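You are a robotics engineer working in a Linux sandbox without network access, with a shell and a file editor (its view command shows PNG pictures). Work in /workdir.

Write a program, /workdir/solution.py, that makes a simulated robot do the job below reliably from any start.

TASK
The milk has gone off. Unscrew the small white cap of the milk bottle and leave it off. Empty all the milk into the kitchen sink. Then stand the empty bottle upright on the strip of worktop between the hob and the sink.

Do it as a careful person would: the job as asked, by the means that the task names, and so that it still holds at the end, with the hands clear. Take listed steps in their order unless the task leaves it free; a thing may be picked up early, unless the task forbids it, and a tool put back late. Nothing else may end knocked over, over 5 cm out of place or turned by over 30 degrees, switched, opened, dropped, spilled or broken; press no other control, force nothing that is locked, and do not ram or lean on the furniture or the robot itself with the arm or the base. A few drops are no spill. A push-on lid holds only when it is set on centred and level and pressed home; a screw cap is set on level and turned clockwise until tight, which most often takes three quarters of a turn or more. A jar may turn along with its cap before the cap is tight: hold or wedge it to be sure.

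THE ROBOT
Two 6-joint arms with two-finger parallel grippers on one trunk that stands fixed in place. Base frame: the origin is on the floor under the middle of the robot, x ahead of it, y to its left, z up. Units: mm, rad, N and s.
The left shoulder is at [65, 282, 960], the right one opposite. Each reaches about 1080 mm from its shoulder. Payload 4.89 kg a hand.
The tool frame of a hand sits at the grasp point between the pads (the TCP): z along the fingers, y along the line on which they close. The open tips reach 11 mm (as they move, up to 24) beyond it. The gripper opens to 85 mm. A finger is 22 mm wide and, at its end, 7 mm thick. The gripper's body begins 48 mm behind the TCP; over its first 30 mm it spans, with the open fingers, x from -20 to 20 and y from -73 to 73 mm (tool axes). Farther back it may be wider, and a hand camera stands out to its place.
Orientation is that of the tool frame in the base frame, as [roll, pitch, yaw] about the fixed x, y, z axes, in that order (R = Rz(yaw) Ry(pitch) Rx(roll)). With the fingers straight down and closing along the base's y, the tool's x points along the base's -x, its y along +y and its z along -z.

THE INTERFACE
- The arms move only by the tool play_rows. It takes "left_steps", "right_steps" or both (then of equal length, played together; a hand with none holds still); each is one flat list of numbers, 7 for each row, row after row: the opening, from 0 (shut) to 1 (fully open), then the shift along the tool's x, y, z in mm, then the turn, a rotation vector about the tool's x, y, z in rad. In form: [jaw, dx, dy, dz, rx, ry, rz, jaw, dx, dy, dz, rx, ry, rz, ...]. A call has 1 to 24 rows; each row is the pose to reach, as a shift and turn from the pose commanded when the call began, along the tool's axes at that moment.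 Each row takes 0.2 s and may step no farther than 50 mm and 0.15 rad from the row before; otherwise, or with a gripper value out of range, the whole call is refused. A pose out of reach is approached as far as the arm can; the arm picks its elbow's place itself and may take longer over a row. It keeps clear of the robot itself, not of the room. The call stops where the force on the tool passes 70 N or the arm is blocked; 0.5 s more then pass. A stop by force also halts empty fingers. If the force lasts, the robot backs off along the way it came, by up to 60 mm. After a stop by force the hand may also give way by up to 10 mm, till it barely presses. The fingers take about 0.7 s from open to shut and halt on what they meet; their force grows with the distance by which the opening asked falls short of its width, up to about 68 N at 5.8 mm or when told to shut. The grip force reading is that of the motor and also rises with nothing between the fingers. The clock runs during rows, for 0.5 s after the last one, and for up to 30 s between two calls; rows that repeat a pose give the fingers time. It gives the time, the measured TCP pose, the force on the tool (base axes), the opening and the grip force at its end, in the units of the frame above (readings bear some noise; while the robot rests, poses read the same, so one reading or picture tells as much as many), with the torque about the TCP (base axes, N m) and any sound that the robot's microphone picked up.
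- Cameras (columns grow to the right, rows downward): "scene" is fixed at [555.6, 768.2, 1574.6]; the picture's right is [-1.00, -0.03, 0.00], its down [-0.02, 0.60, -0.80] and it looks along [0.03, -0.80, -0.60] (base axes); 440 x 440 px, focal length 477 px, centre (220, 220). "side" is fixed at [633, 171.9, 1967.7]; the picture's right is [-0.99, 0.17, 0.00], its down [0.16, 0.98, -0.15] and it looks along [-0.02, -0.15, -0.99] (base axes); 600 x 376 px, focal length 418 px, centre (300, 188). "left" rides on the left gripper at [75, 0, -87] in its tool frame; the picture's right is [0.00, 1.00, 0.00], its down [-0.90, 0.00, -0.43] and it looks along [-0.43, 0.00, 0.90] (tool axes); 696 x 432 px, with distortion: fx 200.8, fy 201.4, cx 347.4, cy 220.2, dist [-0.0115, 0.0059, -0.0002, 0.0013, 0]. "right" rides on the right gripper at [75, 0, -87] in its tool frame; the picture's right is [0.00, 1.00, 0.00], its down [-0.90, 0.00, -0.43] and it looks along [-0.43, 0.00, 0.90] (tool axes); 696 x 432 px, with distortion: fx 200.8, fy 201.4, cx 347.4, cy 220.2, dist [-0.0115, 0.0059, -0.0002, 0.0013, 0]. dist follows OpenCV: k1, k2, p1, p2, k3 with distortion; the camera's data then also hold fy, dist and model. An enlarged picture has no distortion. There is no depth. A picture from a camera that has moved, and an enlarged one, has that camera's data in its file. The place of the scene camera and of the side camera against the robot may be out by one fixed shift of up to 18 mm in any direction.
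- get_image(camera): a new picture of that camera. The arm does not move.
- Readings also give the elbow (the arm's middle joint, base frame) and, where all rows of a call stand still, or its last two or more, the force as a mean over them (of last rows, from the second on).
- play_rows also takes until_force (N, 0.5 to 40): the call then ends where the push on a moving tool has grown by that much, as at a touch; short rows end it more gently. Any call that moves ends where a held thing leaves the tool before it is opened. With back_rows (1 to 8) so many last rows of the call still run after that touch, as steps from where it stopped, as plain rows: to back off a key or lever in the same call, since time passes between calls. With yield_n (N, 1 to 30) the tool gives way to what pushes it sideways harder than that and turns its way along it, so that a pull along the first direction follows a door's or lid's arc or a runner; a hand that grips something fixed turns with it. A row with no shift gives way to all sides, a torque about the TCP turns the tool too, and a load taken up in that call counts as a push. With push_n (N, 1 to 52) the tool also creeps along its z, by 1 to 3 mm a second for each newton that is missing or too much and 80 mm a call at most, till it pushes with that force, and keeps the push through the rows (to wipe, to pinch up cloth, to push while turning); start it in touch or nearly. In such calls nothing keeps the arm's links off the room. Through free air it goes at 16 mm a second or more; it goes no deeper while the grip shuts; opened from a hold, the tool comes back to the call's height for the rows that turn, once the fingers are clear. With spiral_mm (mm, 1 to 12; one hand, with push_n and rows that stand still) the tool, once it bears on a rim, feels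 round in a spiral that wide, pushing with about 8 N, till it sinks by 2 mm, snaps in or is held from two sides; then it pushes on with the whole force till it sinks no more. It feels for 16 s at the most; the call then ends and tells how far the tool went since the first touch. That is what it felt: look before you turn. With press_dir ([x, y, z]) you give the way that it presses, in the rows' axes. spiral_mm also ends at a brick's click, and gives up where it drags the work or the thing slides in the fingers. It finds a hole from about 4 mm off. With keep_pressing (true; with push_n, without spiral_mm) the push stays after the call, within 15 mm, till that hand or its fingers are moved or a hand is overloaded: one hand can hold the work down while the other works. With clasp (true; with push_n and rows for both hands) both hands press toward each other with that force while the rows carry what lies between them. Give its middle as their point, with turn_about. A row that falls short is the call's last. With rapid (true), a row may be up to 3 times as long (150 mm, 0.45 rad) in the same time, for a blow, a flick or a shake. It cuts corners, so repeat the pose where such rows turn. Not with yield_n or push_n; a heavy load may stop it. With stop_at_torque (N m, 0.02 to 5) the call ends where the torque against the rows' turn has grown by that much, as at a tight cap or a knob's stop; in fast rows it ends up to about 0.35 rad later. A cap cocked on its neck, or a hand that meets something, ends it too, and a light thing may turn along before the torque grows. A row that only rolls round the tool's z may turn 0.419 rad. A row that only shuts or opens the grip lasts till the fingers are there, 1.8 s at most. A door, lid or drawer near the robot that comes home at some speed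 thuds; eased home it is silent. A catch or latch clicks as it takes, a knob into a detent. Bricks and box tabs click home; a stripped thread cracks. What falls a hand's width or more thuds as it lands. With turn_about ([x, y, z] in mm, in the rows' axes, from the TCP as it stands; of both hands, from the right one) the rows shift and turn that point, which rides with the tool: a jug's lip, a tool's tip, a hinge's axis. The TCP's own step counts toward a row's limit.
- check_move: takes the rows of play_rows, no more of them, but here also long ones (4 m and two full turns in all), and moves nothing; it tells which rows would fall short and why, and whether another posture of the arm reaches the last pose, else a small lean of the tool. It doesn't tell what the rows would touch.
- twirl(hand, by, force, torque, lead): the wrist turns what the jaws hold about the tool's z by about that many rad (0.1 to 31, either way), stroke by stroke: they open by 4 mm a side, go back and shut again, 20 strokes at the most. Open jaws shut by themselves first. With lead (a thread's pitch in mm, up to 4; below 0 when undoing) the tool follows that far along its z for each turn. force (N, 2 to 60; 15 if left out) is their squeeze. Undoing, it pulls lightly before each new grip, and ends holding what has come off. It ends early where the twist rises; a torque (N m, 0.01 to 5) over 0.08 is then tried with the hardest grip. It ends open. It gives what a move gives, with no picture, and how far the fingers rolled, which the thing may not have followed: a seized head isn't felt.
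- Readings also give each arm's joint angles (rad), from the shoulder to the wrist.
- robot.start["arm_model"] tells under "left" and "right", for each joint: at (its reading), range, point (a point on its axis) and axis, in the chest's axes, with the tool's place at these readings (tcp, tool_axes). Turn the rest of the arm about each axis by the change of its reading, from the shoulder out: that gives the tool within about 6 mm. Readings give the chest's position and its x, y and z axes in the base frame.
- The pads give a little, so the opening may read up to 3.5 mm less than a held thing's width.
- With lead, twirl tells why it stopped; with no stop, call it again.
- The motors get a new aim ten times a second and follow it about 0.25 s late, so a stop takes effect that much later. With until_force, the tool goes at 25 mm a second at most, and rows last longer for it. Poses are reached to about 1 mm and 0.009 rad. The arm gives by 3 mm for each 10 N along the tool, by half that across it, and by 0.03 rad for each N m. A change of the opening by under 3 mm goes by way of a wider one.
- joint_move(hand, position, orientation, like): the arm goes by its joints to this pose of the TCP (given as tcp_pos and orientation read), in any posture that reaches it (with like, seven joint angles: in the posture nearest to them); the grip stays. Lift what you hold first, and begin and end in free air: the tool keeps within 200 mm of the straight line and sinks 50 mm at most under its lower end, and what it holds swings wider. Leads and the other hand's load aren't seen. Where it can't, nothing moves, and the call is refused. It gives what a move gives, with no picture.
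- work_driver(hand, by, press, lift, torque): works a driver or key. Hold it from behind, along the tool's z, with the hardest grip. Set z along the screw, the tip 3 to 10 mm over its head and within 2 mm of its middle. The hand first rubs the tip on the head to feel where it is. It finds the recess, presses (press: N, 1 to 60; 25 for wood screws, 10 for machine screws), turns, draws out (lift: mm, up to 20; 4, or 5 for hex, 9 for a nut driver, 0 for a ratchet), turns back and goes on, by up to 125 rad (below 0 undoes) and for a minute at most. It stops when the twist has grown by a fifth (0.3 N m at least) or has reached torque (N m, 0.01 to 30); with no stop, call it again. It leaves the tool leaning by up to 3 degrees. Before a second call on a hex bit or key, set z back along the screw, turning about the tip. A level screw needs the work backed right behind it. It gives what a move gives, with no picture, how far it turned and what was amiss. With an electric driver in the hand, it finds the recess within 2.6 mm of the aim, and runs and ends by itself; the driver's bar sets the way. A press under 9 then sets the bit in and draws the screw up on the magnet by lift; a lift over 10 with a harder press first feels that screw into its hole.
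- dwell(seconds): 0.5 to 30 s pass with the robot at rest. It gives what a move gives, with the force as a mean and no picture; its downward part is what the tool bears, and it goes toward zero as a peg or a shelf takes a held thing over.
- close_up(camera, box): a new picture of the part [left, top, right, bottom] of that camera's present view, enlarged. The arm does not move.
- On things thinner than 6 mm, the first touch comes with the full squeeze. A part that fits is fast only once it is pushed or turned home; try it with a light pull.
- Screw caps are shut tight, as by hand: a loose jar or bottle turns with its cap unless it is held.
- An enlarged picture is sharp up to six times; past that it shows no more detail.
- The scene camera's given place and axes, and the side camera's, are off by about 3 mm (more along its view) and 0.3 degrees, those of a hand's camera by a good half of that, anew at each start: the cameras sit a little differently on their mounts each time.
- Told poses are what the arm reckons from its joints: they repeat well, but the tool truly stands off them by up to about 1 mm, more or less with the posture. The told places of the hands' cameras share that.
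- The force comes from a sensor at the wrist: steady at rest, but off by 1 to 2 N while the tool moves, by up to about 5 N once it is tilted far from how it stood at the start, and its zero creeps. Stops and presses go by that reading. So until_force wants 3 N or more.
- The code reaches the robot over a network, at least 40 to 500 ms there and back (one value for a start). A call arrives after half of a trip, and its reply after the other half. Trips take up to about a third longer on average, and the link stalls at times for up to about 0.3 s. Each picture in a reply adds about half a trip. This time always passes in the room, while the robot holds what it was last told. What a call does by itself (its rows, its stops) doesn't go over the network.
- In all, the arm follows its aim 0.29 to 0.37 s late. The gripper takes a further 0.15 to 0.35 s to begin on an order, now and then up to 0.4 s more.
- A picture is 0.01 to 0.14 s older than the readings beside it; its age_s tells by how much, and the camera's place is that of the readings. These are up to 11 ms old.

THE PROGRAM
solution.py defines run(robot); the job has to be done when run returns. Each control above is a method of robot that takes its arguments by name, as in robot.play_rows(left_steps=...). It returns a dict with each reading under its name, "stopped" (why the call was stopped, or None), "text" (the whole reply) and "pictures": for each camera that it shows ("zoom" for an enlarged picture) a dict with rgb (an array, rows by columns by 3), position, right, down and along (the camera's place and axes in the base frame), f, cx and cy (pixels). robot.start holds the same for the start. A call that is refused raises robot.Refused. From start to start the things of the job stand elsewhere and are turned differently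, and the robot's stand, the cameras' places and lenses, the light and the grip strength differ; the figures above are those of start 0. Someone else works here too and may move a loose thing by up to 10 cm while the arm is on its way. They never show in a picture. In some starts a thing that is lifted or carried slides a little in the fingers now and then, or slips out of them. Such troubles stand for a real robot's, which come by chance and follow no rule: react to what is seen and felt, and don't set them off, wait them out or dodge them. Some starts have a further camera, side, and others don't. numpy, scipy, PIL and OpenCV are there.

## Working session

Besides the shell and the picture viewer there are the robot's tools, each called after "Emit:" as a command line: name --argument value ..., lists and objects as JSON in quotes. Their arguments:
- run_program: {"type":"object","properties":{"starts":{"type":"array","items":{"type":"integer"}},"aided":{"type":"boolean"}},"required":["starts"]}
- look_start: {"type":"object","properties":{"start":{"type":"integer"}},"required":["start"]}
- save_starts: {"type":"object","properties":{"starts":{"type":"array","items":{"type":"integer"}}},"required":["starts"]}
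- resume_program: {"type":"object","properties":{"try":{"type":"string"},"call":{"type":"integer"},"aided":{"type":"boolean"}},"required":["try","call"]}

Start 0 reads:
time: 0.0
left_tcp_pos: [370.0, 297.1, 1319.8]
left_orientation: [3.14, 0.004, 3.142]
left_wrist_force: [0.0, 0.0, 0.0]
left_ft_torque: [0.0, 0.0, 0.0]
left_width: 85.3
left_grasp_force: 0.1
left_joint angles: [-0.035, -0.319, 0.0, 1.36, 1.044, 1.573, -0.037]
left_elbow: [-73.1, 408.1, 1363.9]
right_tcp_pos: [377.8, -87.7, 1240.4]
right_orientation: [3.142, 0.0, -3.142]
right_wrist_force: [0.0, 0.0, 0.0]
right_ft_torque: [0.0, 0.0, 0.0]
right_width: 85.3
right_grasp_force: 0.0
right_joint angles: [0.511, -0.093, 0.0, 1.407, 1.314, 1.571, 0.513]
right_elbow: [22.9, -432.8, 1383.0]
chest position: [0.0, -0.0, 960.0]
chest axes: [[1.0, 0.0, 0.0], [0.0, 1.0, 0.0], [0.0, 0.0, 1.0]]
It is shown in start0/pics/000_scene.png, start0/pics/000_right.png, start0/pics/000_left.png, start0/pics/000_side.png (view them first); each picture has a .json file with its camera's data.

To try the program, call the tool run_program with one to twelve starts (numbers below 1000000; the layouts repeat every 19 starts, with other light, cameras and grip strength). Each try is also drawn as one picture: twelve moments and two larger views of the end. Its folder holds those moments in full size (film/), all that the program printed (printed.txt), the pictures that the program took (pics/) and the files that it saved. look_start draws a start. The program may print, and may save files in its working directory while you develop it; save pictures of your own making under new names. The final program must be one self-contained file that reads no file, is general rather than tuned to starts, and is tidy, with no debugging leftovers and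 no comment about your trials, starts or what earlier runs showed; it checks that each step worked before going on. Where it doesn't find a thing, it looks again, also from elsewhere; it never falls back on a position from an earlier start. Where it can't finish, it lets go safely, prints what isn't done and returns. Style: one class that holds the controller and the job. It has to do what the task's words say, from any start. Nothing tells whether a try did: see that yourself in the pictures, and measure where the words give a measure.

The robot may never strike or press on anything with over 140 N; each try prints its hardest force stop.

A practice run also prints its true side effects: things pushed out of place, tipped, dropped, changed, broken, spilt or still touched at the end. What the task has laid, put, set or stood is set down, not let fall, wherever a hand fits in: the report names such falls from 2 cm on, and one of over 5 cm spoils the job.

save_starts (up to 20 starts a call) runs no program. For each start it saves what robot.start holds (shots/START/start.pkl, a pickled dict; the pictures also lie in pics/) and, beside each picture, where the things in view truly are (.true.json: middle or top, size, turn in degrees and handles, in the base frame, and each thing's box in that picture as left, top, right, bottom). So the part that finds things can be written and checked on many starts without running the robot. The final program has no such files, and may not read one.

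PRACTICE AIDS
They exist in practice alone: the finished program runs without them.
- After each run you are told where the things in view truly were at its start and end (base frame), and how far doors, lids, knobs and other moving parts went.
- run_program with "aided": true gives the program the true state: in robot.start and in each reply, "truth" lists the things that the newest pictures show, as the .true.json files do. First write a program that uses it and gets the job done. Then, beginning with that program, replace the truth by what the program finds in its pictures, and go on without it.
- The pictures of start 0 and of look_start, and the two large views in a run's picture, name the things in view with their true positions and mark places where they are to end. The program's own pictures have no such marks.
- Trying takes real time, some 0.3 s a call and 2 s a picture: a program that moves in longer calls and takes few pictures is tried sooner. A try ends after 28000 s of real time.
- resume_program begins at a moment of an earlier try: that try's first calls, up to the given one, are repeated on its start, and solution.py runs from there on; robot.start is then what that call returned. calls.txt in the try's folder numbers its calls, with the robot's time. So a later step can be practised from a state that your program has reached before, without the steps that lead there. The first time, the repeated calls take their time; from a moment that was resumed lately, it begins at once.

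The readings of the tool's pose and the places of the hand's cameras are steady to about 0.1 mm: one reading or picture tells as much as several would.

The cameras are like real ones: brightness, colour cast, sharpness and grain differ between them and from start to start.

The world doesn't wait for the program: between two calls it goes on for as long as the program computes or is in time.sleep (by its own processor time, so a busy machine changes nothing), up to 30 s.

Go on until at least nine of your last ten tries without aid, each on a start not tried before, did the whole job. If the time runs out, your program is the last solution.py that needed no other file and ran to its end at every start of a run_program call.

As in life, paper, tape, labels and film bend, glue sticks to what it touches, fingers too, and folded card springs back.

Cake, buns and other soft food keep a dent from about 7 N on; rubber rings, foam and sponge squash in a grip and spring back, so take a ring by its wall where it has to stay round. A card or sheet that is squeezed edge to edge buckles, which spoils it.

```bash
cd /workdir && ls -laR . | head -50 && cat start0/pics/*.json && nproc && python3 -c "import cv2, numpy, scipy; print(cv2.__version__, numpy.__version__, scipy.__version__)"
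```

```text
.:
total 16
drwxr-xr-x  4 agent agent 4096 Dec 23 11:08 .
drwxr-xr-x 22 root  root  4096 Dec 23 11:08 ..
drwxr-xr-x  2 agent agent 4096 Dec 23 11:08 pics
drwxr-xr-x  3 agent agent 4096 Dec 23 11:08 start0

./pics:
total 8
drwxr-xr-x 2 agent agent 4096 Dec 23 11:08 .
drwxr-xr-x 4 agent agent 4096 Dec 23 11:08 ..

./start0:
total 12
drwxr-xr-x 3 agent agent 4096 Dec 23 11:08 .
drwxr-xr-x 4 agent agent 4096 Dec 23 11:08 ..
drwxr-xr-x 2 agent agent 4096 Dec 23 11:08 pics

./start0/pics:
total 1344
drwxr-xr-x 2 agent agent   4096 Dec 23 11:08 .
drwxr-xr-x 3 agent agent   4096 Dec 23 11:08 ..
-rw-r--r-- 1 agent agent    270 Jan  1  1970 000_left.json
-rw-r--r-- 1 agent agent 354901 Jan  1  1970 000_left.png
-rw-r--r-- 1 agent agent    273 Jan  1  1970 000_right.json
-rw-r--r-- 1 agent agent 345525 Jan  1  1970 000_right.png
-rw-r--r-- 1 agent agent    196 Jan  1  1970 000_scene.json
-rw-r--r-- 1 agent agent 265451 Jan  1  1970 000_scene.png
-rw-r--r-- 1 agent agent    195 Jan  1  1970 000_side.json
-rw-r--r-- 1 agent agent 377846 Jan  1  1970 000_side.png
{"position": [296.5, 297.0, 1407.6], "right": [0.0001, 1.0, -0.0004], "down": [0.9011, 0.0, 0.4335], "along": [0.4335, -0.0004, -0.9011], "f": 200.8, "cx": 347.4, "cy": 220.2, "fy": 201.4, "dist": [-0.0115, 0.0059, -0.0002, 0.0013, 0], "model": "radial", "age_s": 0.051}{"position": [302.5, -87.1, 1327.5], "right": [0.0009, 1.0, -0.0019], "down": [0.9026, 0.0001, 0.4305], "along": [0.4305, -0.0021, -0.9026], "f": 200.8, "cx": 347.4, "cy": 220.2, "fy": 201.4, "dist": [-0.0115, 0.0059, -0.0002, 0.0013, 0], "model": "radial", "age_s": 0.037}{"position": [555.6, 768.2, 1574.6], "right": [-0.9995, -0.0319, 0.0], "down": [-0.0191, 0.5983, -0.801], "along": [0.0256, -0.8006, -0.5986], "f": 476.8, "cx": 220.0, "cy": 220.0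, "age_s": 0.023}{"position": [633.0, 171.9, 1967.7], "right": [-0.9861, 0.166, 0.0], "down": [0.1642, 0.9753, -0.1475], "along": [-0.0245, -0.1454, -0.9891], "f": 417.6, "cx": 300.0, "cy": 188.0, "age_s": 0.032}2
4.12.0 2.3.5 1.16.1
```

View /workdir/start0/pics/000_scene.png

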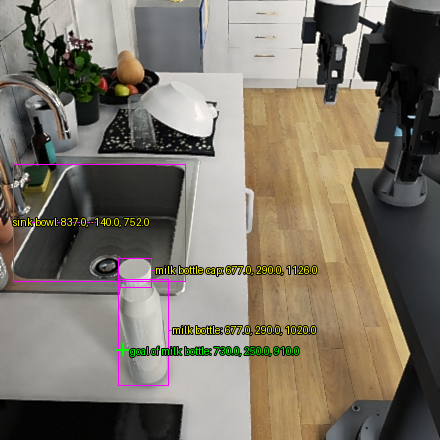

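View /workdir/start0/pics/000_side.png

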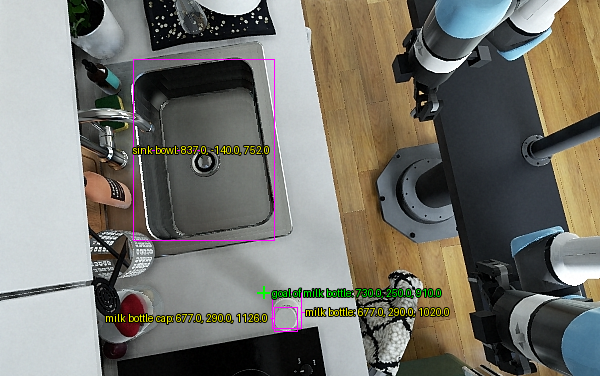

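View /workdir/start0/pics/000_left.png

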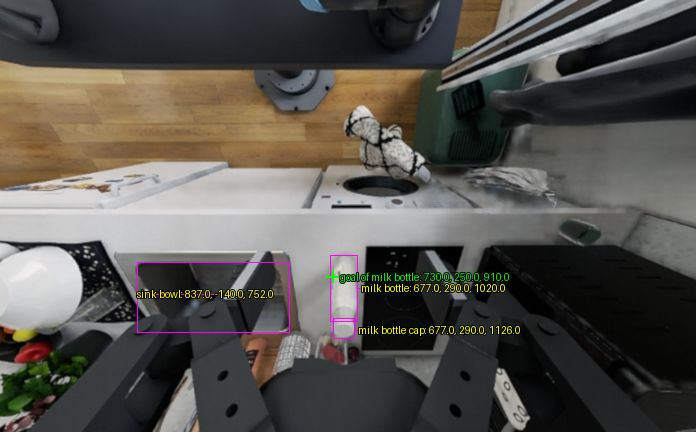

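View /workdir/start0/pics/000_right.png

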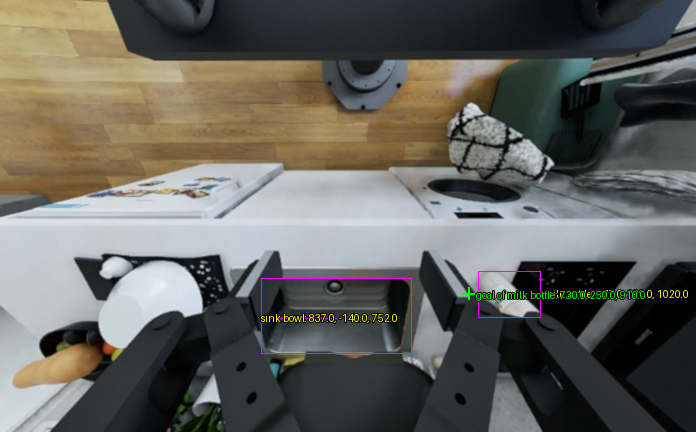

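Emit:
save_starts --starts '[0,1,2,3,4,5,6,7,8,9,10,11,12,13,14,15,16,17,18]'

```text
shots/0: start.pkl, pics/000_scene.true.json, pics/000_right.true.json, pics/000_left.true.json, pics/000_side.true.json
shots/1: start.pkl, pics/000_scene.true.json, pics/000_right.true.json, pics/000_left.true.json, pics/000_side.true.json
shots/2: start.pkl, pics/000_scene.true.json, pics/000_right.true.json, pics/000_left.true.json, pics/000_side.true.json
shots/3: start.pkl, pics/000_scene.true.json, pics/000_right.true.json, pics/000_left.true.json, pics/000_side.true.json
shots/4: start.pkl, pics/000_scene.true.json, pics/000_right.true.json, pics/000_left.true.json, pics/000_side.true.json
shots/5: start.pkl, pics/000_scene.true.json, pics/000_right.true.json, pics/000_left.true.json, pics/000_side.true.json
shots/6: start.pkl, pics/000_scene.true.json, pics/000_right.true.json, pics/000_left.true.json, pics/000_side.true.json
shots/7: start.pkl, pics/000_scene.true.json, pics/000_right.true.json, pics/000_left.true.json, pics/000_side.true.json
shots/8: start.pkl, pics/000_scene.true.json, pics/000_right.true.json, pics/000_left.true.json, pics/000_side.true.json
shots/9: start.pkl, pics/000_scene.true.json, pics/000_right.true.json, pics/000_left.true.json, pics/000_side.true.json
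shots/10: start.pkl, pics/000_scene.true.json, pics/000_right.true.json, pics/000_left.true.json, pics/000_side.true.json
shots/11: start.pkl, pics/000_scene.true.json, pics/000_right.true.json, pics/000_left.true.json, pics/000_side.true.json
shots/12: start.pkl, pics/000_scene.true.json, pics/000_right.true.json, pics/000_left.true.json, pics/000_side.true.json
shots/13: start.pkl, pics/000_scene.true.json, pics/000_right.true.json, pics/000_left.true.json, pics/000_side.true.json
shots/14: start.pkl, pics/000_scene.true.json, pics/000_right.true.json, pics/000_left.true.json, pics/000_side.true.json
shots/15: start.pkl, pics/000_scene.true.json, pics/000_right.true.json, pics/000_left.true.json, pics/000_side.true.json
shots/16: start.pkl, pics/000_scene.true.json, pics/000_right.true.json, pics/000_left.true.json, pics/000_side.true.json
shots/17: start.pkl, pics/000_scene.true.json, pics/000_right.true.json, pics/000_left.true.json, pics/000_side.true.json
shots/18: start.pkl, pics/000_scene.true.json, pics/000_right.true.json, pics/000_left.true.json, pics/000_side.true.json
```

```bash
cd /workdir && cat shots/0/pics/*.true.json; echo; python3 -c "
import pickle, numpy as np
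d=pickle.load(open('shots/0/start.pkl','rb'))
for k,v in d.items():
    if k=='pictures':
        for c,p in v.items(): print(c,{a:(b.shape if a=='rgb' else b) for a,b in p.items()})
    else: print(k,repr(v))
"
```

```text
{"time_s": 0.0, "things": [{"name": "milk bottle", "centre": [677.0, 290.0, 1020.0], "size": [62.0, 62.0, 220.0], "yaw": -26.0, "tilt": 0, "foot_top_z": [910.0, 1130.0], "box": [330, 255, 357, 321]}, {"name": "sink bowl", "centre": [837.0, -140.0, 752.0], "size": [458.0, 331.0, 316.0], "yaw": -90.0, "tilt": 0, "foot_top_z": [594.0, 910.0], "box": [137, 262, 289, 332]}, {"name": "worktop by the hob", "top": [730.0, 250.0, 910.0], "size": [170.0, 360.0], "yaw": -90.0}, {"name": "milk bottle cap", "centre": [677.0, 290.0, 1126.0], "size": [43.0, 43.0, 14.0], "yaw": -26.0, "tilt": 0, "foot_top_z": [1119.0, 1133.0], "box": [333, 318, 354, 338]}]}{"time_s": 0.0, "things": [{"name": "milk bottle", "centre": [677.0, 290.0, 1020.0], "size": [62.0, 62.0, 220.0], "yaw": -26.0, "tilt": 0, "foot_top_z": [910.0, 1130.0], "box": [478, 271, 540, 317]}, {"name": "sink bowl", "centre": [837.0, -140.0, 752.0], "size": [458.0, 331.0, 316.0], "yaw": -90.0, "tilt": 0, "foot_top_z": [594.0, 910.0], "box": [261, 278, 411, 353]}, {"name": "worktop by the hob", "top": [730.0, 250.0, 910.0], "size": [170.0, 360.0], "yaw": -90.0}, {"name": "milk bottle cap", "centre": [677.0, 290.0, 1126.0], "size": [43.0, 43.0, 14.0], "yaw": -26.0, "tilt": 0, "foot_top_z": [1119.0, 1133.0]}]}{"time_s": 0.0, "things": [{"name": "milk bottle", "centre": [677.0, 290.0, 1020.0], "size": [62.0, 62.0, 220.0], "yaw": -26.0, "tilt": 0, "foot_top_z": [910.0, 1130.0], "box": [118, 279, 168, 385]}, {"name": "sink bowl", "centre": [837.0, -140.0, 752.0], "size": [458.0, 331.0, 316.0], "yaw": -90.0, "tilt":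 0, "foot_top_z": [594.0, 910.0], "box": [13, 164, 185, 281]}, {"name": "worktop by the hob", "top": [730.0, 250.0, 910.0], "size": [170.0, 360.0], "yaw": -90.0}, {"name": "milk bottle cap", "centre": [677.0, 290.0, 1126.0], "size": [43.0, 43.0, 14.0], "yaw": -26.0, "tilt": 0, "foot_top_z": [1119.0, 1133.0], "box": [118, 258, 151, 287]}]}{"time_s": 0.0, "things": [{"name": "milk bottle", "centre": [677.0, 290.0, 1020.0], "size": [62.0, 62.0, 220.0], "yaw": -26.0, "tilt": 0, "foot_top_z": [910.0, 1130.0], "box": [272, 292, 301, 328]}, {"name": "sink bowl", "centre": [837.0, -140.0, 752.0], "size": [458.0, 331.0, 316.0], "yaw": -90.0, "tilt": 0, "foot_top_z": [594.0, 910.0], "box": [133, 59, 274, 240]}, {"name": "worktop by the hob", "top": [730.0, 250.0, 910.0], "size": [170.0, 360.0], "yaw": -90.0}, {"name": "milk bottle cap", "centre": [677.0, 290.0, 1126.0], "size": [43.0, 43.0, 14.0], "yaw": -26.0, "tilt": 0, "foot_top_z": [1119.0, 1133.0], "box": [274, 307, 297, 331]}]}
stopped None
text 'time: 0.0\nleft_tcp_pos: [370.0, 297.1, 1319.8]\nleft_orientation: [3.14, 0.004, 3.142]\nleft_wrist_force: [0.0, 0.0, 0.0]\nleft_ft_torque: [0.0, 0.0, 0.0]\nleft_width: 85.3\nleft_grasp_force: 0.1\nleft_joint angles: [-0.035, -0.319, 0.0, 1.36, 1.044, 1.573, -0.037]\nleft_elbow: [-73.1, 408.1, 1363.9]\nright_tcp_pos: [377.8, -87.7, 1240.4]\nright_orientation: [3.142, 0.0, -3.142]\nright_wrist_force: [0.0, 0.0, 0.0]\nright_ft_torque: [0.0, 0.0, 0.0]\nright_width: 85.3\nright_grasp_force: 0.0\nright_joint angles: [0.511, -0.093, 0.0, 1.407, 1.314, 1.571, 0.513]\nright_elbow: [22.9, -432.8, 1383.0]\nchest position: [0.0, -0.0, 960.0]\nchest axes: [[1.0, 0.0, 0.0], [0.0, 1.0, 0.0], [0.0, 0.0, 1.0]]'
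time 0.0
left_tcp_pos [370.0, 297.1, 1319.8]
left_orientation [3.14, 0.004, 3.142]
left_wrist_force [0.0, 0.0, 0.0]
left_ft_torque [0.0, 0.0, 0.0]
left_width 85.3
left_grasp_force 0.1
left_joint angles [-0.035, -0.319, 0.0, 1.36, 1.044, 1.573, -0.037]
left_elbow [-73.1, 408.1, 1363.9]
right_tcp_pos [377.8, -87.7, 1240.4]
right_orientation [3.142, 0.0, -3.142]
right_wrist_force [0.0, 0.0, 0.0]
right_ft_torque [0.0, 0.0, 0.0]
right_width 85.3
right_grasp_force 0.0
right_joint angles [0.511, -0.093, 0.0, 1.407, 1.314, 1.571, 0.513]
right_elbow [22.9, -432.8, 1383.0]
chest position [0.0, -0.0, 960.0]
chest axes [[1.0, 0.0, 0.0], [0.0, 1.0, 0.0], [0.0, 0.0, 1.0]]
scene {'position': array([ 555.6,  768.2, 1574.6]), 'right': array([-0.9995, -0.0319,  0.    ]), 'down': array([-0.0191,  0.5983, -0.801 ]), 'along': array([ 0.0256, -0.8006, -0.5986]), 'f': 476.8, 'cx': 220.0, 'cy': 220.0, 'age_s': 0.023, 'rgb': (440, 440, 3)}
right {'position': array([ 302.5,  -87.1, 1327.5]), 'right': array([ 9.0e-04,  1.0e+00, -1.9e-03]), 'down': array([9.026e-01, 1.000e-04, 4.305e-01]), 'along': array([ 0.4305, -0.0021, -0.9026]), 'f': 200.8, 'cx': 347.4, 'cy': 220.2, 'fy': 201.4, 'dist': array([-0.0115,  0.0059, -0.0002,  0.0013,  0.    ]), 'model': 'radial', 'age_s': 0.037, 'rgb': (432, 696, 3)}
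left {'position': array([ 296.5,  297. , 1407.6]), 'right': array([ 1.e-04,  1.e+00, -4.e-04]), 'down': array([0.9011, 0.    , 0.4335]), 'along': array([ 4.335e-01, -4.000e-04, -9.011e-01]), 'f': 200.8, 'cx': 347.4, 'cy': 220.2, 'fy': 201.4, 'dist': array([-0.0115,  0.0059, -0.0002,  0.0013,  0.    ]), 'model': 'radial', 'age_s': 0.051, 'rgb': (432, 696, 3)}
side {'position': array([ 633. ,  171.9, 1967.7]), 'right': array([-0.9861,  0.166 ,  0.    ]), 'down': array([ 0.1642,  0.9753, -0.1475]), 'along': array([-0.0245, -0.1454, -0.9891]), 'f': 417.6, 'cx': 300.0, 'cy': 188.0, 'age_s': 0.032, 'rgb': (376, 600, 3)}
arm_model {'left': {'at': [-0.03578, -0.31922, 0.0, 1.35979, 1.04353, 1.57184, -0.03578], 'range': [[-2.96706, 2.96706], [-1.65806, 1.95477], [0.0, 0.0], [0.03491, 2.86234], [-1.15192, 4.76475], [-2.96706, 2.96706], [-3.05433, 3.05433]], 'point': [[60.0, 420.0, 0.0], [64.9, 282.1, 0.0], [64.9, 282.1, 0.0], [-73.0, 408.2, 403.5], [264.9, 420.3, 601.8], [269.5, 293.4, 601.8], [369.7, 297.1, 502.0]], 'axis': [[0.0, 0.0, -1.0], [-0.0357, 0.9994, 0.0], [0.0, 0.0, 0.0], [-0.0357, 0.9994, 0.0], [0.0357, -0.9994, 0.0], [0.9994, 0.0357, 0.0029], [-0.0029, -0.0011, 1.0]], 'slides': [False, False, False, False, False, False, False], 'tcp': [370.1, 297.2, 360.0], 'tool_axes': [[-1.0, 0.0001, -0.0029], [0.0001, 1.0, 0.0011], [0.0029, 0.0011, -1.0]]}, 'right': {'at': [0.51191, -0.09198, 0.0, 1.40604, 1.31353, 1.57097, 0.51278], 'range': [[-2.96706, 2.96706], [-1.65806, 1.95477], [0.0, 0.0], [0.03491, 2.86234], [-1.15192, 4.76475], [-2.96706, 2.96706], [-3.05433, 3.05433]], 'point': [[60.0, -420.0, 0.0], [-7.6, -299.7, 0.0], [-7.6, -299.7, 0.0], [22.5, -433.0, 423.2], [353.1, -247.3, 522.7], [290.9, -136.6, 522.7], [378.0, -87.6, 422.7]], 'axis': [[0.0, 0.0, 1.0], [-0.4899, 0.8718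, 0.0], [0.0, 0.0, 0.0], [-0.4899, 0.8718, 0.0], [0.4899, -0.8718, 0.0], [-0.8718, -0.4899, 0.0006], [-0.0004, -0.0004, -1.0]], 'slides': [False, False, False, False, False, False, False], 'tcp': [377.9, -87.7, 280.6], 'tool_axes': [[-1.0, 0.0008, 0.0004], [0.0008, 1.0, -0.0004], [-0.0004, -0.0004, -1.0]]}}
```

```bash
cd /workdir && python3 -c "
import pickle, numpy as np, json
for s in range(19):
    d=pickle.load(open(f'shots/{s}/start.pkl','rb'))
    print(s, d['left_tcp_pos'], d['right_tcp_pos'], d['chest position'], list(d['pictures']))
    for c in ('scene','side'):
        if c in d['pictures']:
            p=d['pictures'][c]; print('   ',c,p['position'],p['along'],p['f'],p['rgb'].shape)
    t=json.load(open(f'shots/{s}/pics/000_scene.true.json'))
    print('   ',t)
"
```

```text
0 [370.0, 297.1, 1319.8] [377.8, -87.7, 1240.4] [0.0, -0.0, 960.0] ['scene', 'right', 'left', 'side']
    scene [ 555.6  768.2 1574.6] [ 0.0256 -0.8006 -0.5986] 476.8 (440, 440, 3)
    side [ 633.   171.9 1967.7] [-0.0245 -0.1454 -0.9891] 417.6 (376, 600, 3)
    {'time_s': 0.0, 'things': [{'name': 'milk bottle', 'centre': [677.0, 290.0, 1020.0], 'size': [62.0, 62.0, 220.0], 'yaw': -26.0, 'tilt': 0, 'foot_top_z': [910.0, 1130.0], 'box': [118, 279, 168, 385]}, {'name': 'sink bowl', 'centre': [837.0, -140.0, 752.0], 'size': [458.0, 331.0, 316.0], 'yaw': -90.0, 'tilt': 0, 'foot_top_z': [594.0, 910.0], 'box': [13, 164, 185, 281]}, {'name': 'worktop by the hob', 'top': [730.0, 250.0, 910.0], 'size': [170.0, 360.0], 'yaw': -90.0}, {'name': 'milk bottle cap', 'centre': [677.0, 290.0, 1126.0], 'size': [43.0, 43.0, 14.0], 'yaw': -26.0, 'tilt': 0, 'foot_top_z': [1119.0, 1133.0], 'box': [118, 258, 151, 287]}]}
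1 [322.8, 215.7, 1315.7] [383.5, -58.8, 1281.1] [0.0, 0.1, 959.8] ['scene', 'right', 'left', 'side']
    scene [ 658.7  594.9 1799. ] [-0.0969 -0.5788 -0.8097] 421.8 (440, 440, 3)
    side [ 434.5  -76.2 1947.1] [ 0.292   0.2442 -0.9247] 516.5 (376, 600, 3)
    {'time_s': 0.0, 'things': [{'name': 'milk bottle', 'centre': [730.0, 266.0, 1020.0], 'size': [62.0, 62.0, 220.0], 'yaw': 59.0, 'tilt': 0, 'foot_top_z': [910.0, 1130.0], 'box': [129, 299, 170, 357]}, {'name': 'sink bowl', 'centre': [887.0, -140.0, 752.0], 'size': [458.0, 331.0, 316.0], 'yaw': -90.0, 'tilt': 0, 'foot_top_z': [594.0, 910.0], 'box': [16, 142, 151, 287]}, {'name': 'worktop by the hob', 'top': [780.0, 250.0, 910.0], 'size': [170.0, 360.0], 'yaw': -90.0}]}
2 [328.6, 206.8, 1309.0] [374.8, -100.8, 1240.6] [0.1, -0.1, 960.0] ['scene', 'right', 'left', 'side']
    scene [ 689.6 -422.3 1823.8] [-0.0766  0.6042 -0.7931] 452.1 (440, 440, 3)
    side [ 626.   238.2 1965.5] [-0.0045 -0.2264 -0.974 ] 462.9 (376, 600, 3)
    {'time_s': 0.0, 'things': [{'name': 'milk bottle', 'centre': [702.0, 255.0, 1020.0], 'size': [62.0, 62.0, 220.0], 'yaw': -63.0, 'tilt': 0, 'foot_top_z': [910.0, 1130.0], 'box': [250, 175, 282, 240]}, {'name': 'sink bowl', 'centre': [886.0, -140.0, 752.0], 'size': [458.0, 331.0, 316.0], 'yaw': -90.0, 'tilt': 0, 'foot_top_z': [594.0, 910.0], 'box': [256, 294, 431, 440]}, {'name': 'worktop by the hob', 'top': [780.0, 250.0, 910.0], 'size': [170.0, 360.0], 'yaw': -90.0}, {'name': 'milk bottle cap', 'centre': [702.0, 255.0, 1126.0], 'size': [43.0, 43.0, 14.0], 'yaw': -63.0, 'tilt': 0, 'foot_top_z': [1119.0, 1133.0], 'box': [260, 161, 281, 180]}]}
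3 [414.9, 229.5, 1283.4] [369.6, -118.1, 1298.3] [0.1, -0.0, 960.0] ['scene', 'right', 'left', 'side']
    scene [ 557.  -586.8 1676.8] [ 0.126   0.7928 -0.5963] 402.6 (440, 440, 3)
    side [ 486.   207.6 1924.9] [ 0.1771 -0.2958 -0.9387] 400.2 (376, 600, 3)
    {'time_s': 0.0, 'things': [{'name': 'milk bottle', 'centre': [707.0, 259.0, 1020.0], 'size': [62.0, 62.0, 220.0], 'yaw': -19.0, 'tilt': 0, 'foot_top_z': [910.0, 1130.0], 'box': [216, 196, 239, 261]}, {'name': 'sink bowl', 'centre': [887.0, -190.0, 752.0], 'size': [458.0, 331.0, 316.0], 'yaw': -90.0, 'tilt': 0, 'foot_top_z': [594.0, 910.0], 'box': [254, 303, 440, 440]}, {'name': 'worktop by the hob', 'top': [780.0, 200.0, 910.0], 'size': [170.0, 360.0], 'yaw': -90.0}, {'name': 'milk bottle cap', 'centre': [707.0, 259.0, 1126.0], 'size': [43.0, 43.0, 14.0], 'yaw': -19.0, 'tilt': 0, 'foot_top_z': [1119.0, 1133.0], 'box': [219, 184, 236, 198]}, {'name': 'kitchen window handle', 'centre': [275.0, 628.0, 1280.0], 'handles': [[275.0, 657.0, 1280.0]], 'moves': 'turns', 'axis': [0.97, 0.22, 0.0], 'pivot': [250.0, 579.0, 1280.0], 'now': 90.0, 'shut_open': [0.0, 90.0], 'box': [45, 80, 62, 99]}]}
4 [387.8, 273.2, 1311.5] [380.5, -77.0, 1241.3] [0.1, -0.0, 960.0] ['scene', 'right', 'left', 'side']
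    scene [ 704.8 -507.4 1722. ] [-0.0835  0.7146 -0.6946] 443.6 (440, 440, 3)
    side [ 753.5   71.9 1958.4] [-0.1439 -0.0185 -0.9894] 419.8 (376, 600, 3)
    {'time_s': 0.0, 'things': [{'name': 'milk bottle', 'centre': [732.0, 216.0, 1020.0], 'size': [62.0, 62.0, 220.0], 'yaw': 92.0, 'tilt': 0, 'foot_top_z': [910.0, 1130.0], 'box': [257, 190, 289, 262]}, {'name': 'sink bowl', 'centre': [886.0, -140.0, 752.0], 'size': [458.0, 331.0, 316.0], 'yaw': -90.0, 'tilt': 0, 'foot_top_z': [594.0, 910.0], 'box': [254, 299, 440, 440]}, {'name': 'worktop by the hob', 'top': [780.0, 250.0, 910.0], 'size': [170.0, 360.0], 'yaw': -90.0}, {'name': 'milk bottle cap', 'centre': [732.0, 216.0, 1126.0], 'size': [43.0, 43.0, 14.0], 'yaw': 92.0, 'tilt': 0, 'foot_top_z': [1119.0, 1133.0], 'box': [266, 177, 287, 195]}, {'name': 'kitchen window handle', 'centre': [275.0, 678.0, 1280.0], 'handles': [[275.0, 707.0, 1280.0]], 'moves': 'turns', 'axis': [0.97, 0.22, 0.0], 'pivot': [250.0, 629.0, 1280.0], 'now': 90.0, 'shut_open': [0.0, 90.0], 'box': [119, 8, 124, 17]}]}
5 [406.8, 243.2, 1272.8] [376.1, -95.7, 1317.8] [0.1, 0.0, 960.3] ['scene', 'right', 'left', 'side']
    scene [ 597.9 -402.  1813.6] [ 0.0627  0.6204 -0.7818] 407.2 (440, 440, 3)
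    side [ 676.5  315.2 1926.6] [-0.0585 -0.3086 -0.9494] 450.7 (376, 600, 3)
    {'time_s': 0.0, 'things': [{'name': 'milk bottle', 'centre': [711.0, 256.0, 1020.0], 'size': [62.0, 62.0, 220.0], 'yaw': 161.0, 'tilt': 0, 'foot_top_z': [910.0, 1130.0], 'box': [226, 189, 252, 247]}, {'name': 'sink bowl', 'centre': [886.0, -140.0, 752.0], 'size': [458.0, 331.0, 316.0], 'yaw': -90.0, 'tilt': 0, 'foot_top_z': [594.0, 910.0], 'box': [254, 284, 440, 440]}, {'name': 'worktop by the hob', 'top': [780.0, 250.0, 910.0], 'size': [170.0, 360.0], 'yaw': -90.0}, {'name': 'milk bottle cap', 'centre': [711.0, 256.0, 1126.0], 'size': [43.0, 43.0, 14.0], 'yaw': 161.0, 'tilt': 0, 'foot_top_z': [1119.0, 1133.0], 'box': [231, 175, 250, 192]}]}
6 [476.1, 296.1, 1265.4] [371.6, -111.4, 1241.4] [0.0, 0.1, 959.9] ['scene', 'right', 'left', 'side']
    scene [ 477.   697.6 1617.4] [ 0.2112 -0.726  -0.6545] 454.8 (440, 440, 3)
    side [ 646.5 -208.3 1897.3] [ 0.0023  0.3386 -0.9409] 461.0 (376, 600, 3)
    {'time_s': 0.0, 'things': [{'name': 'milk bottle', 'centre': [684.0, 200.0, 1020.0], 'size': [62.0, 62.0, 220.0], 'yaw': -118.0, 'tilt': 0, 'foot_top_z': [910.0, 1130.0], 'box': [160, 239, 200, 328]}, {'name': 'sink bowl', 'centre': [836.0, -140.0, 752.0], 'size': [458.0, 331.0, 316.0], 'yaw': -90.0, 'tilt': 0, 'foot_top_z': [594.0, 910.0], 'box': [77, 143, 252, 269]}, {'name': 'worktop by the hob', 'top': [730.0, 250.0, 910.0], 'size': [170.0, 360.0], 'yaw': -90.0}, {'name': 'milk bottle cap', 'centre': [684.0, 200.0, 1126.0], 'size': [43.0, 43.0, 14.0], 'yaw': -118.0, 'tilt': 0, 'foot_top_z': [1119.0, 1133.0], 'box': [162, 220, 190, 244]}, {'name': 'back hob knob', 'centre': [660.0, 445.0, 920.0], 'handles': [[660.0, 445.0, 920.0]], 'moves': 'turns', 'axis': [0.0, 0.0, 1.0], 'pivot': [660.0, 445.0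, 915.0], 'now': 240.0, 'shut_open': [240.0, 0.0], 'box': [136, 435, 152, 440]}]}
7 [519.3, 334.0, 1240.9] [370.1, -116.0, 1305.2] [-0.1, -0.1, 960.0] ['scene', 'right', 'left', 'side']
    scene [ 588.  -525.2 1723.4] [ 0.0822  0.7373 -0.6705] 391.2 (440, 440, 3)
    side [ 494.4  260.  1913.7] [ 0.2711 -0.2842 -0.9196] 400.0 (376, 600, 3)
    {'time_s': 0.0, 'things': [{'name': 'milk bottle', 'centre': [724.0, 265.0, 1020.0], 'size': [62.0, 62.0, 220.0], 'yaw': 30.0, 'tilt': 0, 'foot_top_z': [910.0, 1130.0], 'box': [228, 184, 252, 245]}, {'name': 'sink bowl', 'centre': [886.0, -190.0, 752.0], 'size': [458.0, 331.0, 316.0], 'yaw': -90.0, 'tilt': 0, 'foot_top_z': [594.0, 910.0], 'box': [256, 293, 440, 440]}, {'name': 'worktop by the hob', 'top': [780.0, 200.0, 910.0], 'size': [170.0, 360.0], 'yaw': -90.0}, {'name': 'milk bottle cap', 'centre': [724.0, 265.0, 1126.0], 'size': [43.0, 43.0, 14.0], 'yaw': 30.0, 'tilt': 0, 'foot_top_z': [1119.0, 1133.0], 'box': [233, 171, 250, 186]}, {'name': 'back hob knob', 'centre': [710.0, 395.0, 920.0], 'handles': [[710.0, 395.0, 920.0]], 'moves': 'turns', 'axis': [0.0, 0.0, 1.0], 'pivot': [710.0, 395.0, 915.0], 'now': 240.0, 'shut_open': [240.0, 0.0], 'box': [224, 204, 229, 211]}, {'name': 'kitchen window handle', 'centre': [275.0, 628.0, 1280.0], 'handles': [[275.0, 657.0, 1280.0]], 'moves': 'turns', 'axis': [0.97, 0.22, 0.0], 'pivot': [250.0, 579.0, 1280.0], 'now': 90.0, 'shut_open': [0.0, 90.0], 'box': [57, 59, 76, 82]}, {'name': 'oven cloth', 'centre': [821.0, 592.0, 1165.0], 'corners': [[894.0, 584.0, 1211.0], [897.0, 603.0, 1183.0], [740.0, 591.0, 1111.0], [746.0, 583.0, 1202.0]], 'top_z': 1222.0, 'own_corners': [[740.0, 591.0, 1111.0], [886.0, 585.0, 1103.0], [895.0, 600.0, 1118.0], [756.0, 593.0, 1108.0]], 'lies_open': 0.12, 'box':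 [231, 84, 282, 125]}, {'name': 'front hob knob', 'centre': [710.0, 495.0, 920.0], 'handles': [[710.0, 495.0, 920.0]], 'moves': 'turns', 'axis': [0.0, 0.0, 1.0], 'pivot': [710.0, 495.0, 915.0], 'now': 240.0, 'shut_open': [240.0, 0.0], 'box': [220, 185, 229, 192]}]}
8 [344.1, 178.4, 1335.4] [368.2, -121.8, 1278.1] [0.1, 0.1, 960.1] ['scene', 'right', 'left', 'side']
    scene [ 690.2 -625.5 1632.3] [-0.0448  0.8327 -0.552 ] 386.8 (440, 440, 3)
    side [ 658.1  183.5 1988.1] [-0.0353 -0.2022 -0.9787] 428.7 (376, 600, 3)
    {'time_s': 0.0, 'things': [{'name': 'milk bottle', 'centre': [756.0, 223.0, 1020.0], 'size': [62.0, 62.0, 220.0], 'yaw': 74.0, 'tilt': 0, 'foot_top_z': [910.0, 1130.0], 'box': [251, 208, 277, 275]}, {'name': 'sink bowl', 'centre': [936.0, -140.0, 752.0], 'size': [458.0, 331.0, 316.0], 'yaw': -90.0, 'tilt': 0, 'foot_top_z': [594.0, 910.0], 'box': [271, 305, 440, 440]}, {'name': 'worktop by the hob', 'top': [830.0, 250.0, 910.0], 'size': [170.0, 360.0], 'yaw': -90.0}]}
9 [380.1, 283.7, 1332.7] [378.6, -85.1, 1240.8] [0.2, -0.1, 960.1] ['scene', 'right', 'left', 'side']
    scene [ 548.3  674.5 1731.5] [ 0.0696 -0.6472 -0.7591] 469.7 (440, 440, 3)
    side [ 606.7   34.8 1958.5] [ 0.0121  0.0693 -0.9975] 451.1 (376, 600, 3)
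    {'time_s': 0.0, 'things': [{'name': 'milk bottle', 'centre': [711.0, 244.0, 1020.0], 'size': [62.0, 62.0, 220.0], 'yaw': -73.0, 'tilt': 0, 'foot_top_z': [910.0, 1130.0], 'box': [124, 262, 169, 339]}, {'name': 'sink bowl', 'centre': [887.0, -90.0, 752.0], 'size': [458.0, 331.0, 316.0], 'yaw': -90.0, 'tilt': 0, 'foot_top_z': [594.0, 910.0], 'box': [15, 132, 186, 275]}, {'name': 'worktop by the hob', 'top': [780.0, 300.0, 910.0], 'size': [170.0, 360.0], 'yaw': -90.0}, {'name': 'milk bottle cap', 'centre': [711.0, 244.0, 1126.0], 'size': [43.0, 43.0, 14.0], 'yaw': -73.0, 'tilt': 0, 'foot_top_z': [1119.0, 1133.0], 'box': [124, 245, 153, 272]}]}
10 [451.0, 332.8, 1275.0] [386.4, -32.8, 1241.1] [0.2, 0.1, 960.1] ['scene', 'right', 'left', 'side']
    scene [ 507.1 -492.  1672.2] [ 0.2158  0.7827 -0.5837] 521.8 (440, 440, 3)
    side [ 461.7  204.4 1927.2] [ 0.2512 -0.1323 -0.9589] 418.5 (376, 600, 3)
    {'time_s': 0.0, 'things': [{'name': 'milk bottle', 'centre': [674.0, 327.0, 1020.0], 'size': [62.0, 62.0, 220.0], 'yaw': -112.0, 'tilt': 0, 'foot_top_z': [910.0, 1130.0], 'box': [178, 205, 210, 292]}, {'name': 'sink bowl', 'centre': [836.0, -90.0, 752.0], 'size': [458.0, 331.0, 316.0], 'yaw': -90.0, 'tilt': 0, 'foot_top_z': [594.0, 910.0], 'box': [225, 323, 440, 440]}, {'name': 'worktop by the hob', 'top': [730.0, 300.0, 910.0], 'size': [170.0, 360.0], 'yaw': -90.0}, {'name': 'milk bottle cap', 'centre': [674.0, 327.0, 1126.0], 'size': [43.0, 43.0, 14.0], 'yaw': -112.0, 'tilt': 0, 'foot_top_z': [1119.0, 1133.0], 'box': [181, 189, 204, 207]}, {'name': 'back hob knob', 'centre': [660.0, 495.0, 920.0], 'handles': [[660.0, 495.0, 920.0]], 'moves': 'turns', 'axis': [0.0, 0.0, 1.0], 'pivot': [660.0, 495.0, 915.0], 'now': 240.0, 'shut_open': [240.0, 0.0], 'box': [167, 230, 179, 239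]}]}
11 [322.5, 215.6, 1319.4] [372.8, -107.5, 1240.7] [-0.1, 0.1, 959.9] ['scene', 'right', 'left', 'side']
    scene [ 649.2  693.6 1661.7] [-0.0954 -0.7348 -0.6716] 422.3 (440, 440, 3)
    side [ 605.5 -285.7 1920.2] [ 0.0372  0.4218 -0.9059] 399.8 (376, 600, 3)
    {'time_s': 0.0, 'things': [{'name': 'milk bottle', 'centre': [733.0, 265.0, 1020.0], 'size': [62.0, 62.0, 220.0], 'yaw': 50.0, 'tilt': 0, 'foot_top_z': [910.0, 1130.0], 'box': [122, 292, 167, 372]}, {'name': 'sink bowl', 'centre': [886.0, -190.0, 752.0], 'size': [458.0, 331.0, 316.0], 'yaw': -90.0, 'tilt': 0, 'foot_top_z': [594.0, 910.0], 'box': [15, 160, 154, 280]}, {'name': 'worktop by the hob', 'top': [780.0, 200.0, 910.0], 'size': [170.0, 360.0], 'yaw': -90.0}]}
12 [409.1, 239.8, 1285.8] [381.8, -68.7, 1280.9] [0.1, 0.0, 960.1] ['scene', 'right', 'left', 'side']
    scene [ 581.9 -647.9 1601. ] [ 0.1052  0.8523 -0.5123] 427.3 (440, 440, 3)
    side [ 526.3   75.1 1946.9] [ 0.1966 -0.0725 -0.9778] 393.0 (376, 600, 3)
    {'time_s': 0.0, 'things': [{'name': 'milk bottle', 'centre': [701.0, 228.0, 1020.0], 'size': [62.0, 62.0, 220.0], 'yaw': 33.0, 'tilt': 0, 'foot_top_z': [910.0, 1130.0], 'box': [214, 208, 240, 282]}, {'name': 'sink bowl', 'centre': [886.0, -190.0, 752.0], 'size': [458.0, 331.0, 316.0], 'yaw': -90.0, 'tilt': 0, 'foot_top_z': [594.0, 910.0], 'box': [252, 318, 440, 440]}, {'name': 'worktop by the hob', 'top': [780.0, 200.0, 910.0], 'size': [170.0, 360.0], 'yaw': -90.0}, {'name': 'milk bottle cap', 'centre': [701.0, 228.0, 1126.0], 'size': [43.0, 43.0, 14.0], 'yaw': 33.0, 'tilt': 0, 'foot_top_z': [1119.0, 1133.0], 'box': [218, 196, 237, 210]}, {'name': 'kitchen window handle', 'centre': [275.0, 628.0, 1280.0], 'handles': [[275.0, 657.0, 1280.0]], 'moves': 'turns', 'axis': [0.97, 0.22, 0.0],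 'pivot': [250.0, 579.0, 1280.0], 'now': 90.0, 'shut_open': [0.0, 90.0], 'box': [48, 91, 66, 107]}]}
13 [450.8, 333.4, 1273.6] [448.9, -152.9, 1241.1] [0.0, -0.1, 960.1] ['scene', 'right', 'left', 'side']
    scene [ 749.1 -579.9 1692. ] [-0.1131  0.7498 -0.652 ] 503.3 (440, 440, 3)
    side [ 591.    65.8 1971.8] [ 0.1296 -0.0681 -0.9892] 401.0 (376, 600, 3)
    {'time_s': 0.0, 'things': [{'name': 'milk bottle', 'centre': [730.0, 216.0, 1020.0], 'size': [62.0, 62.0, 220.0], 'yaw': 51.0, 'tilt': 0, 'foot_top_z': [910.0, 1130.0], 'box': [245, 181, 279, 264]}, {'name': 'sink bowl', 'centre': [886.0, -190.0, 752.0], 'size': [458.0, 331.0, 316.0], 'yaw': -90.0, 'tilt': 0, 'foot_top_z': [594.0, 910.0], 'box': [232, 322, 437, 440]}, {'name': 'worktop by the hob', 'top': [780.0, 200.0, 910.0], 'size': [170.0, 360.0], 'yaw': -90.0}, {'name': 'milk bottle cap', 'centre': [730.0, 216.0, 1126.0], 'size': [43.0, 43.0, 14.0], 'yaw': 51.0, 'tilt': 0, 'foot_top_z': [1119.0, 1133.0], 'box': [254, 166, 277, 184]}, {'name': 'kitchen window handle', 'centre': [275.0, 628.0, 1280.0], 'handles': [[275.0, 657.0, 1280.0]], 'moves': 'turns', 'axis': [0.97, 0.22, 0.0], 'pivot': [250.0, 579.0, 1280.0], 'now': 90.0, 'shut_open': [0.0, 90.0], 'box': [92, 0, 103, 20]}, {'name': 'back hob knob', 'centre': [710.0, 395.0, 920.0], 'handles': [[710.0, 395.0, 920.0]], 'moves': 'turns', 'axis': [0.0, 0.0, 1.0], 'pivot': [710.0, 395.0, 915.0], 'now': 240.0, 'shut_open': [240.0, 0.0]}]}
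14 [337.2, 191.9, 1321.6] [383.0, -65.0, 1240.3] [-0.1, -0.2, 960.0] ['scene', 'right', 'left', 'side']
    scene [ 722.3  626.7 1760.7] [-0.1492 -0.6136 -0.7754] 426.2 (440, 440, 3)
    side [ 526.2  -96.3 1954.3] [ 0.2301  0.1976 -0.9529] 516.5 (376, 600, 3)
    {'time_s': 0.0, 'things': [{'name': 'milk bottle', 'centre': [729.0, 253.0, 1020.0], 'size': [62.0, 62.0, 220.0], 'yaw': 139.0, 'tilt': 0, 'foot_top_z': [910.0, 1130.0], 'box': [152, 290, 191, 354]}, {'name': 'sink bowl', 'centre': [886.0, -140.0, 752.0], 'size': [458.0, 331.0, 316.0], 'yaw': -90.0, 'tilt': 0, 'foot_top_z': [594.0, 910.0], 'box': [22, 148, 163, 297]}, {'name': 'worktop by the hob', 'top': [780.0, 250.0, 910.0], 'size': [170.0, 360.0], 'yaw': -90.0}, {'name': 'milk bottle cap', 'centre': [729.0, 253.0, 1126.0], 'size': [43.0, 43.0, 14.0], 'yaw': 139.0, 'tilt': 0, 'foot_top_z': [1119.0, 1133.0], 'box': [153, 274, 179, 301]}]}
15 [399.9, 255.7, 1290.2] [379.5, -81.5, 1299.5] [0.1, 0.2, 959.9] ['scene', 'right', 'left', 'side']
    scene [ 722.2  796.  1599.3] [-0.1105 -0.7778 -0.6187] 482.0 (440, 440, 3)
    side [ 682.7   34.5 1959.8] [-0.05    0.0564 -0.9972] 355.5 (376, 600, 3)
    {'time_s': 0.0, 'things': [{'name': 'milk bottle', 'centre': [737.0, 222.0, 1020.0], 'size': [62.0, 62.0, 220.0], 'yaw': 161.0, 'tilt': 0, 'foot_top_z': [910.0, 1130.0], 'box': [140, 244, 183, 342]}, {'name': 'sink bowl', 'centre': [886.0, -90.0, 752.0], 'size': [458.0, 331.0, 316.0], 'yaw': -90.0, 'tilt': 0, 'foot_top_z': [594.0, 910.0], 'box': [2, 170, 165, 308]}, {'name': 'worktop by the hob', 'top': [780.0, 300.0, 910.0], 'size': [170.0, 360.0], 'yaw': -90.0}, {'name': 'milk bottle cap', 'centre': [737.0, 222.0, 1126.0], 'size': [43.0, 43.0, 14.0], 'yaw': 161.0, 'tilt': 0, 'foot_top_z': [1119.0, 1133.0], 'box': [141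, 224, 171, 250]}]}
16 [334.5, 197.0, 1310.5] [377.0, -88.6, 1241.3] [0.2, 0.1, 959.9] ['scene', 'right', 'left', 'side']
    scene [ 768.9  773.  1553.1] [-0.177  -0.812  -0.5561] 406.3 (440, 440, 3)
    side [ 625.8   86.2 1994.8] [ 0.0261 -0.1397 -0.9898] 466.7 (376, 600, 3)
    {'time_s': 0.0, 'things': [{'name': 'milk bottle', 'centre': [764.0, 152.0, 1020.0], 'size': [62.0, 62.0, 220.0], 'yaw': -69.0, 'tilt': 0, 'foot_top_z': [910.0, 1130.0], 'box': [142, 232, 180, 320]}, {'name': 'sink bowl', 'centre': [936.0, -190.0, 752.0], 'size': [458.0, 331.0, 316.0], 'yaw': -90.0, 'tilt': 0, 'foot_top_z': [594.0, 910.0], 'box': [14, 186, 150, 294]}, {'name': 'worktop by the hob', 'top': [830.0, 200.0, 910.0], 'size': [170.0, 360.0], 'yaw': -90.0}]}
17 [477.0, 294.6, 1241.1] [381.9, -66.3, 1306.3] [0.0, 0.1, 959.9] ['scene', 'right', 'left', 'side']
    scene [ 684.7 -402.8 1789.8] [-0.1163  0.586  -0.8019] 485.2 (440, 440, 3)
    side [ 638.8  305.  1909.7] [-0.0398 -0.3039 -0.9519] 435.1 (376, 600, 3)
    {'time_s': 0.0, 'things': [{'name': 'milk bottle', 'centre': [677.0, 212.0, 1020.0], 'size': [62.0, 62.0, 220.0], 'yaw': -103.0, 'tilt': 0, 'foot_top_z': [910.0, 1130.0], 'box': [250, 180, 286, 251]}, {'name': 'sink bowl', 'centre': [837.0, -140.0, 752.0], 'size': [458.0, 331.0, 316.0], 'yaw': -90.0, 'tilt': 0, 'foot_top_z': [594.0, 910.0], 'box': [228, 294, 421, 440]}, {'name': 'worktop by the hob', 'top': [730.0, 250.0, 910.0], 'size': [170.0, 360.0], 'yaw': -90.0}, {'name': 'milk bottle cap', 'centre': [677.0, 212.0, 1126.0], 'size': [43.0, 43.0, 14.0], 'yaw': -103.0, 'tilt': 0, 'foot_top_z': [1119.0, 1133.0], 'box': [260, 163, 285, 186]}, {'name': 'back hob knob', 'centre': [660.0, 445.0, 920.0], 'handles': [[660.0, 445.0, 920.0]], 'moves': 'turns', 'axis': [0.0, 0.0,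 1.0], 'pivot': [660.0, 445.0, 915.0], 'now': 240.0, 'shut_open': [240.0, 0.0], 'box': [264, 156, 276, 164]}, {'name': 'front hob knob', 'centre': [660.0, 545.0, 920.0], 'handles': [[660.0, 545.0, 920.0]], 'moves': 'turns', 'axis': [0.0, 0.0, 1.0], 'pivot': [660.0, 545.0, 915.0], 'now': 240.0, 'shut_open': [240.0, 0.0], 'box': [269, 129, 281, 138]}]}
18 [380.6, 282.9, 1298.3] [364.9, -132.0, 1314.5] [-0.0, -0.0, 960.0] ['scene', 'right', 'left', 'side']
    scene [ 745.1 -472.8 1823.4] [-0.1804  0.5776 -0.7961] 462.9 (440, 440, 3)
    side [ 3.9600e+02 -1.6000e+00  1.9463e+03] [ 0.376   0.0134 -0.9265] 516.5 (376, 600, 3)
    {'time_s': 0.0, 'things': [{'name': 'milk bottle', 'centre': [732.0, 229.0, 1020.0], 'size': [62.0, 62.0, 220.0], 'yaw': -81.0, 'tilt': 0, 'foot_top_z': [910.0, 1130.0], 'box': [288, 167, 325, 234]}, {'name': 'sink bowl', 'centre': [886.0, -190.0, 752.0], 'size': [458.0, 331.0, 316.0], 'yaw': -90.0, 'tilt': 0, 'foot_top_z': [594.0, 910.0], 'box': [241, 296, 430, 440]}, {'name': 'worktop by the hob', 'top': [780.0, 200.0, 910.0], 'size': [170.0, 360.0], 'yaw': -90.0}, {'name': 'milk bottle cap', 'centre': [732.0, 229.0, 1126.0], 'size': [43.0, 43.0, 14.0], 'yaw': -81.0, 'tilt': 0, 'foot_top_z': [1119.0, 1133.0], 'box': [304, 153, 326, 172]}]}
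```

```bash
cd /workdir && mkdir -p dev && cat > dev/montage.py <<'E'
import pickle, numpy as np, cv2
for cam,cols,sc in (('scene',5,0.9),('side',4,0.8)):
    ims=[]
    for s in range(19):
        d=pickle.load(open(f'shots/{s}/start.pkl','rb'))
        im=d['pictures'][cam]['rgb'][:,:,::-1].copy()
        im=cv2.resize(im,None,fx=sc,fy=sc,interpolation=cv2.INTER_AREA)
        cv2.putText(im,str(s),(5,20),0,0.7,(0,0,255),2)
        ims.append(im)
    ims.append(ims[0]*0)
    cv2.imwrite(f'dev/m_{cam}.png',np.vstack([np.hstack(ims[i:i+cols]) for i in range(0,20,cols)]))
E
python3 dev/montage.py
```

```text
(no output)
```

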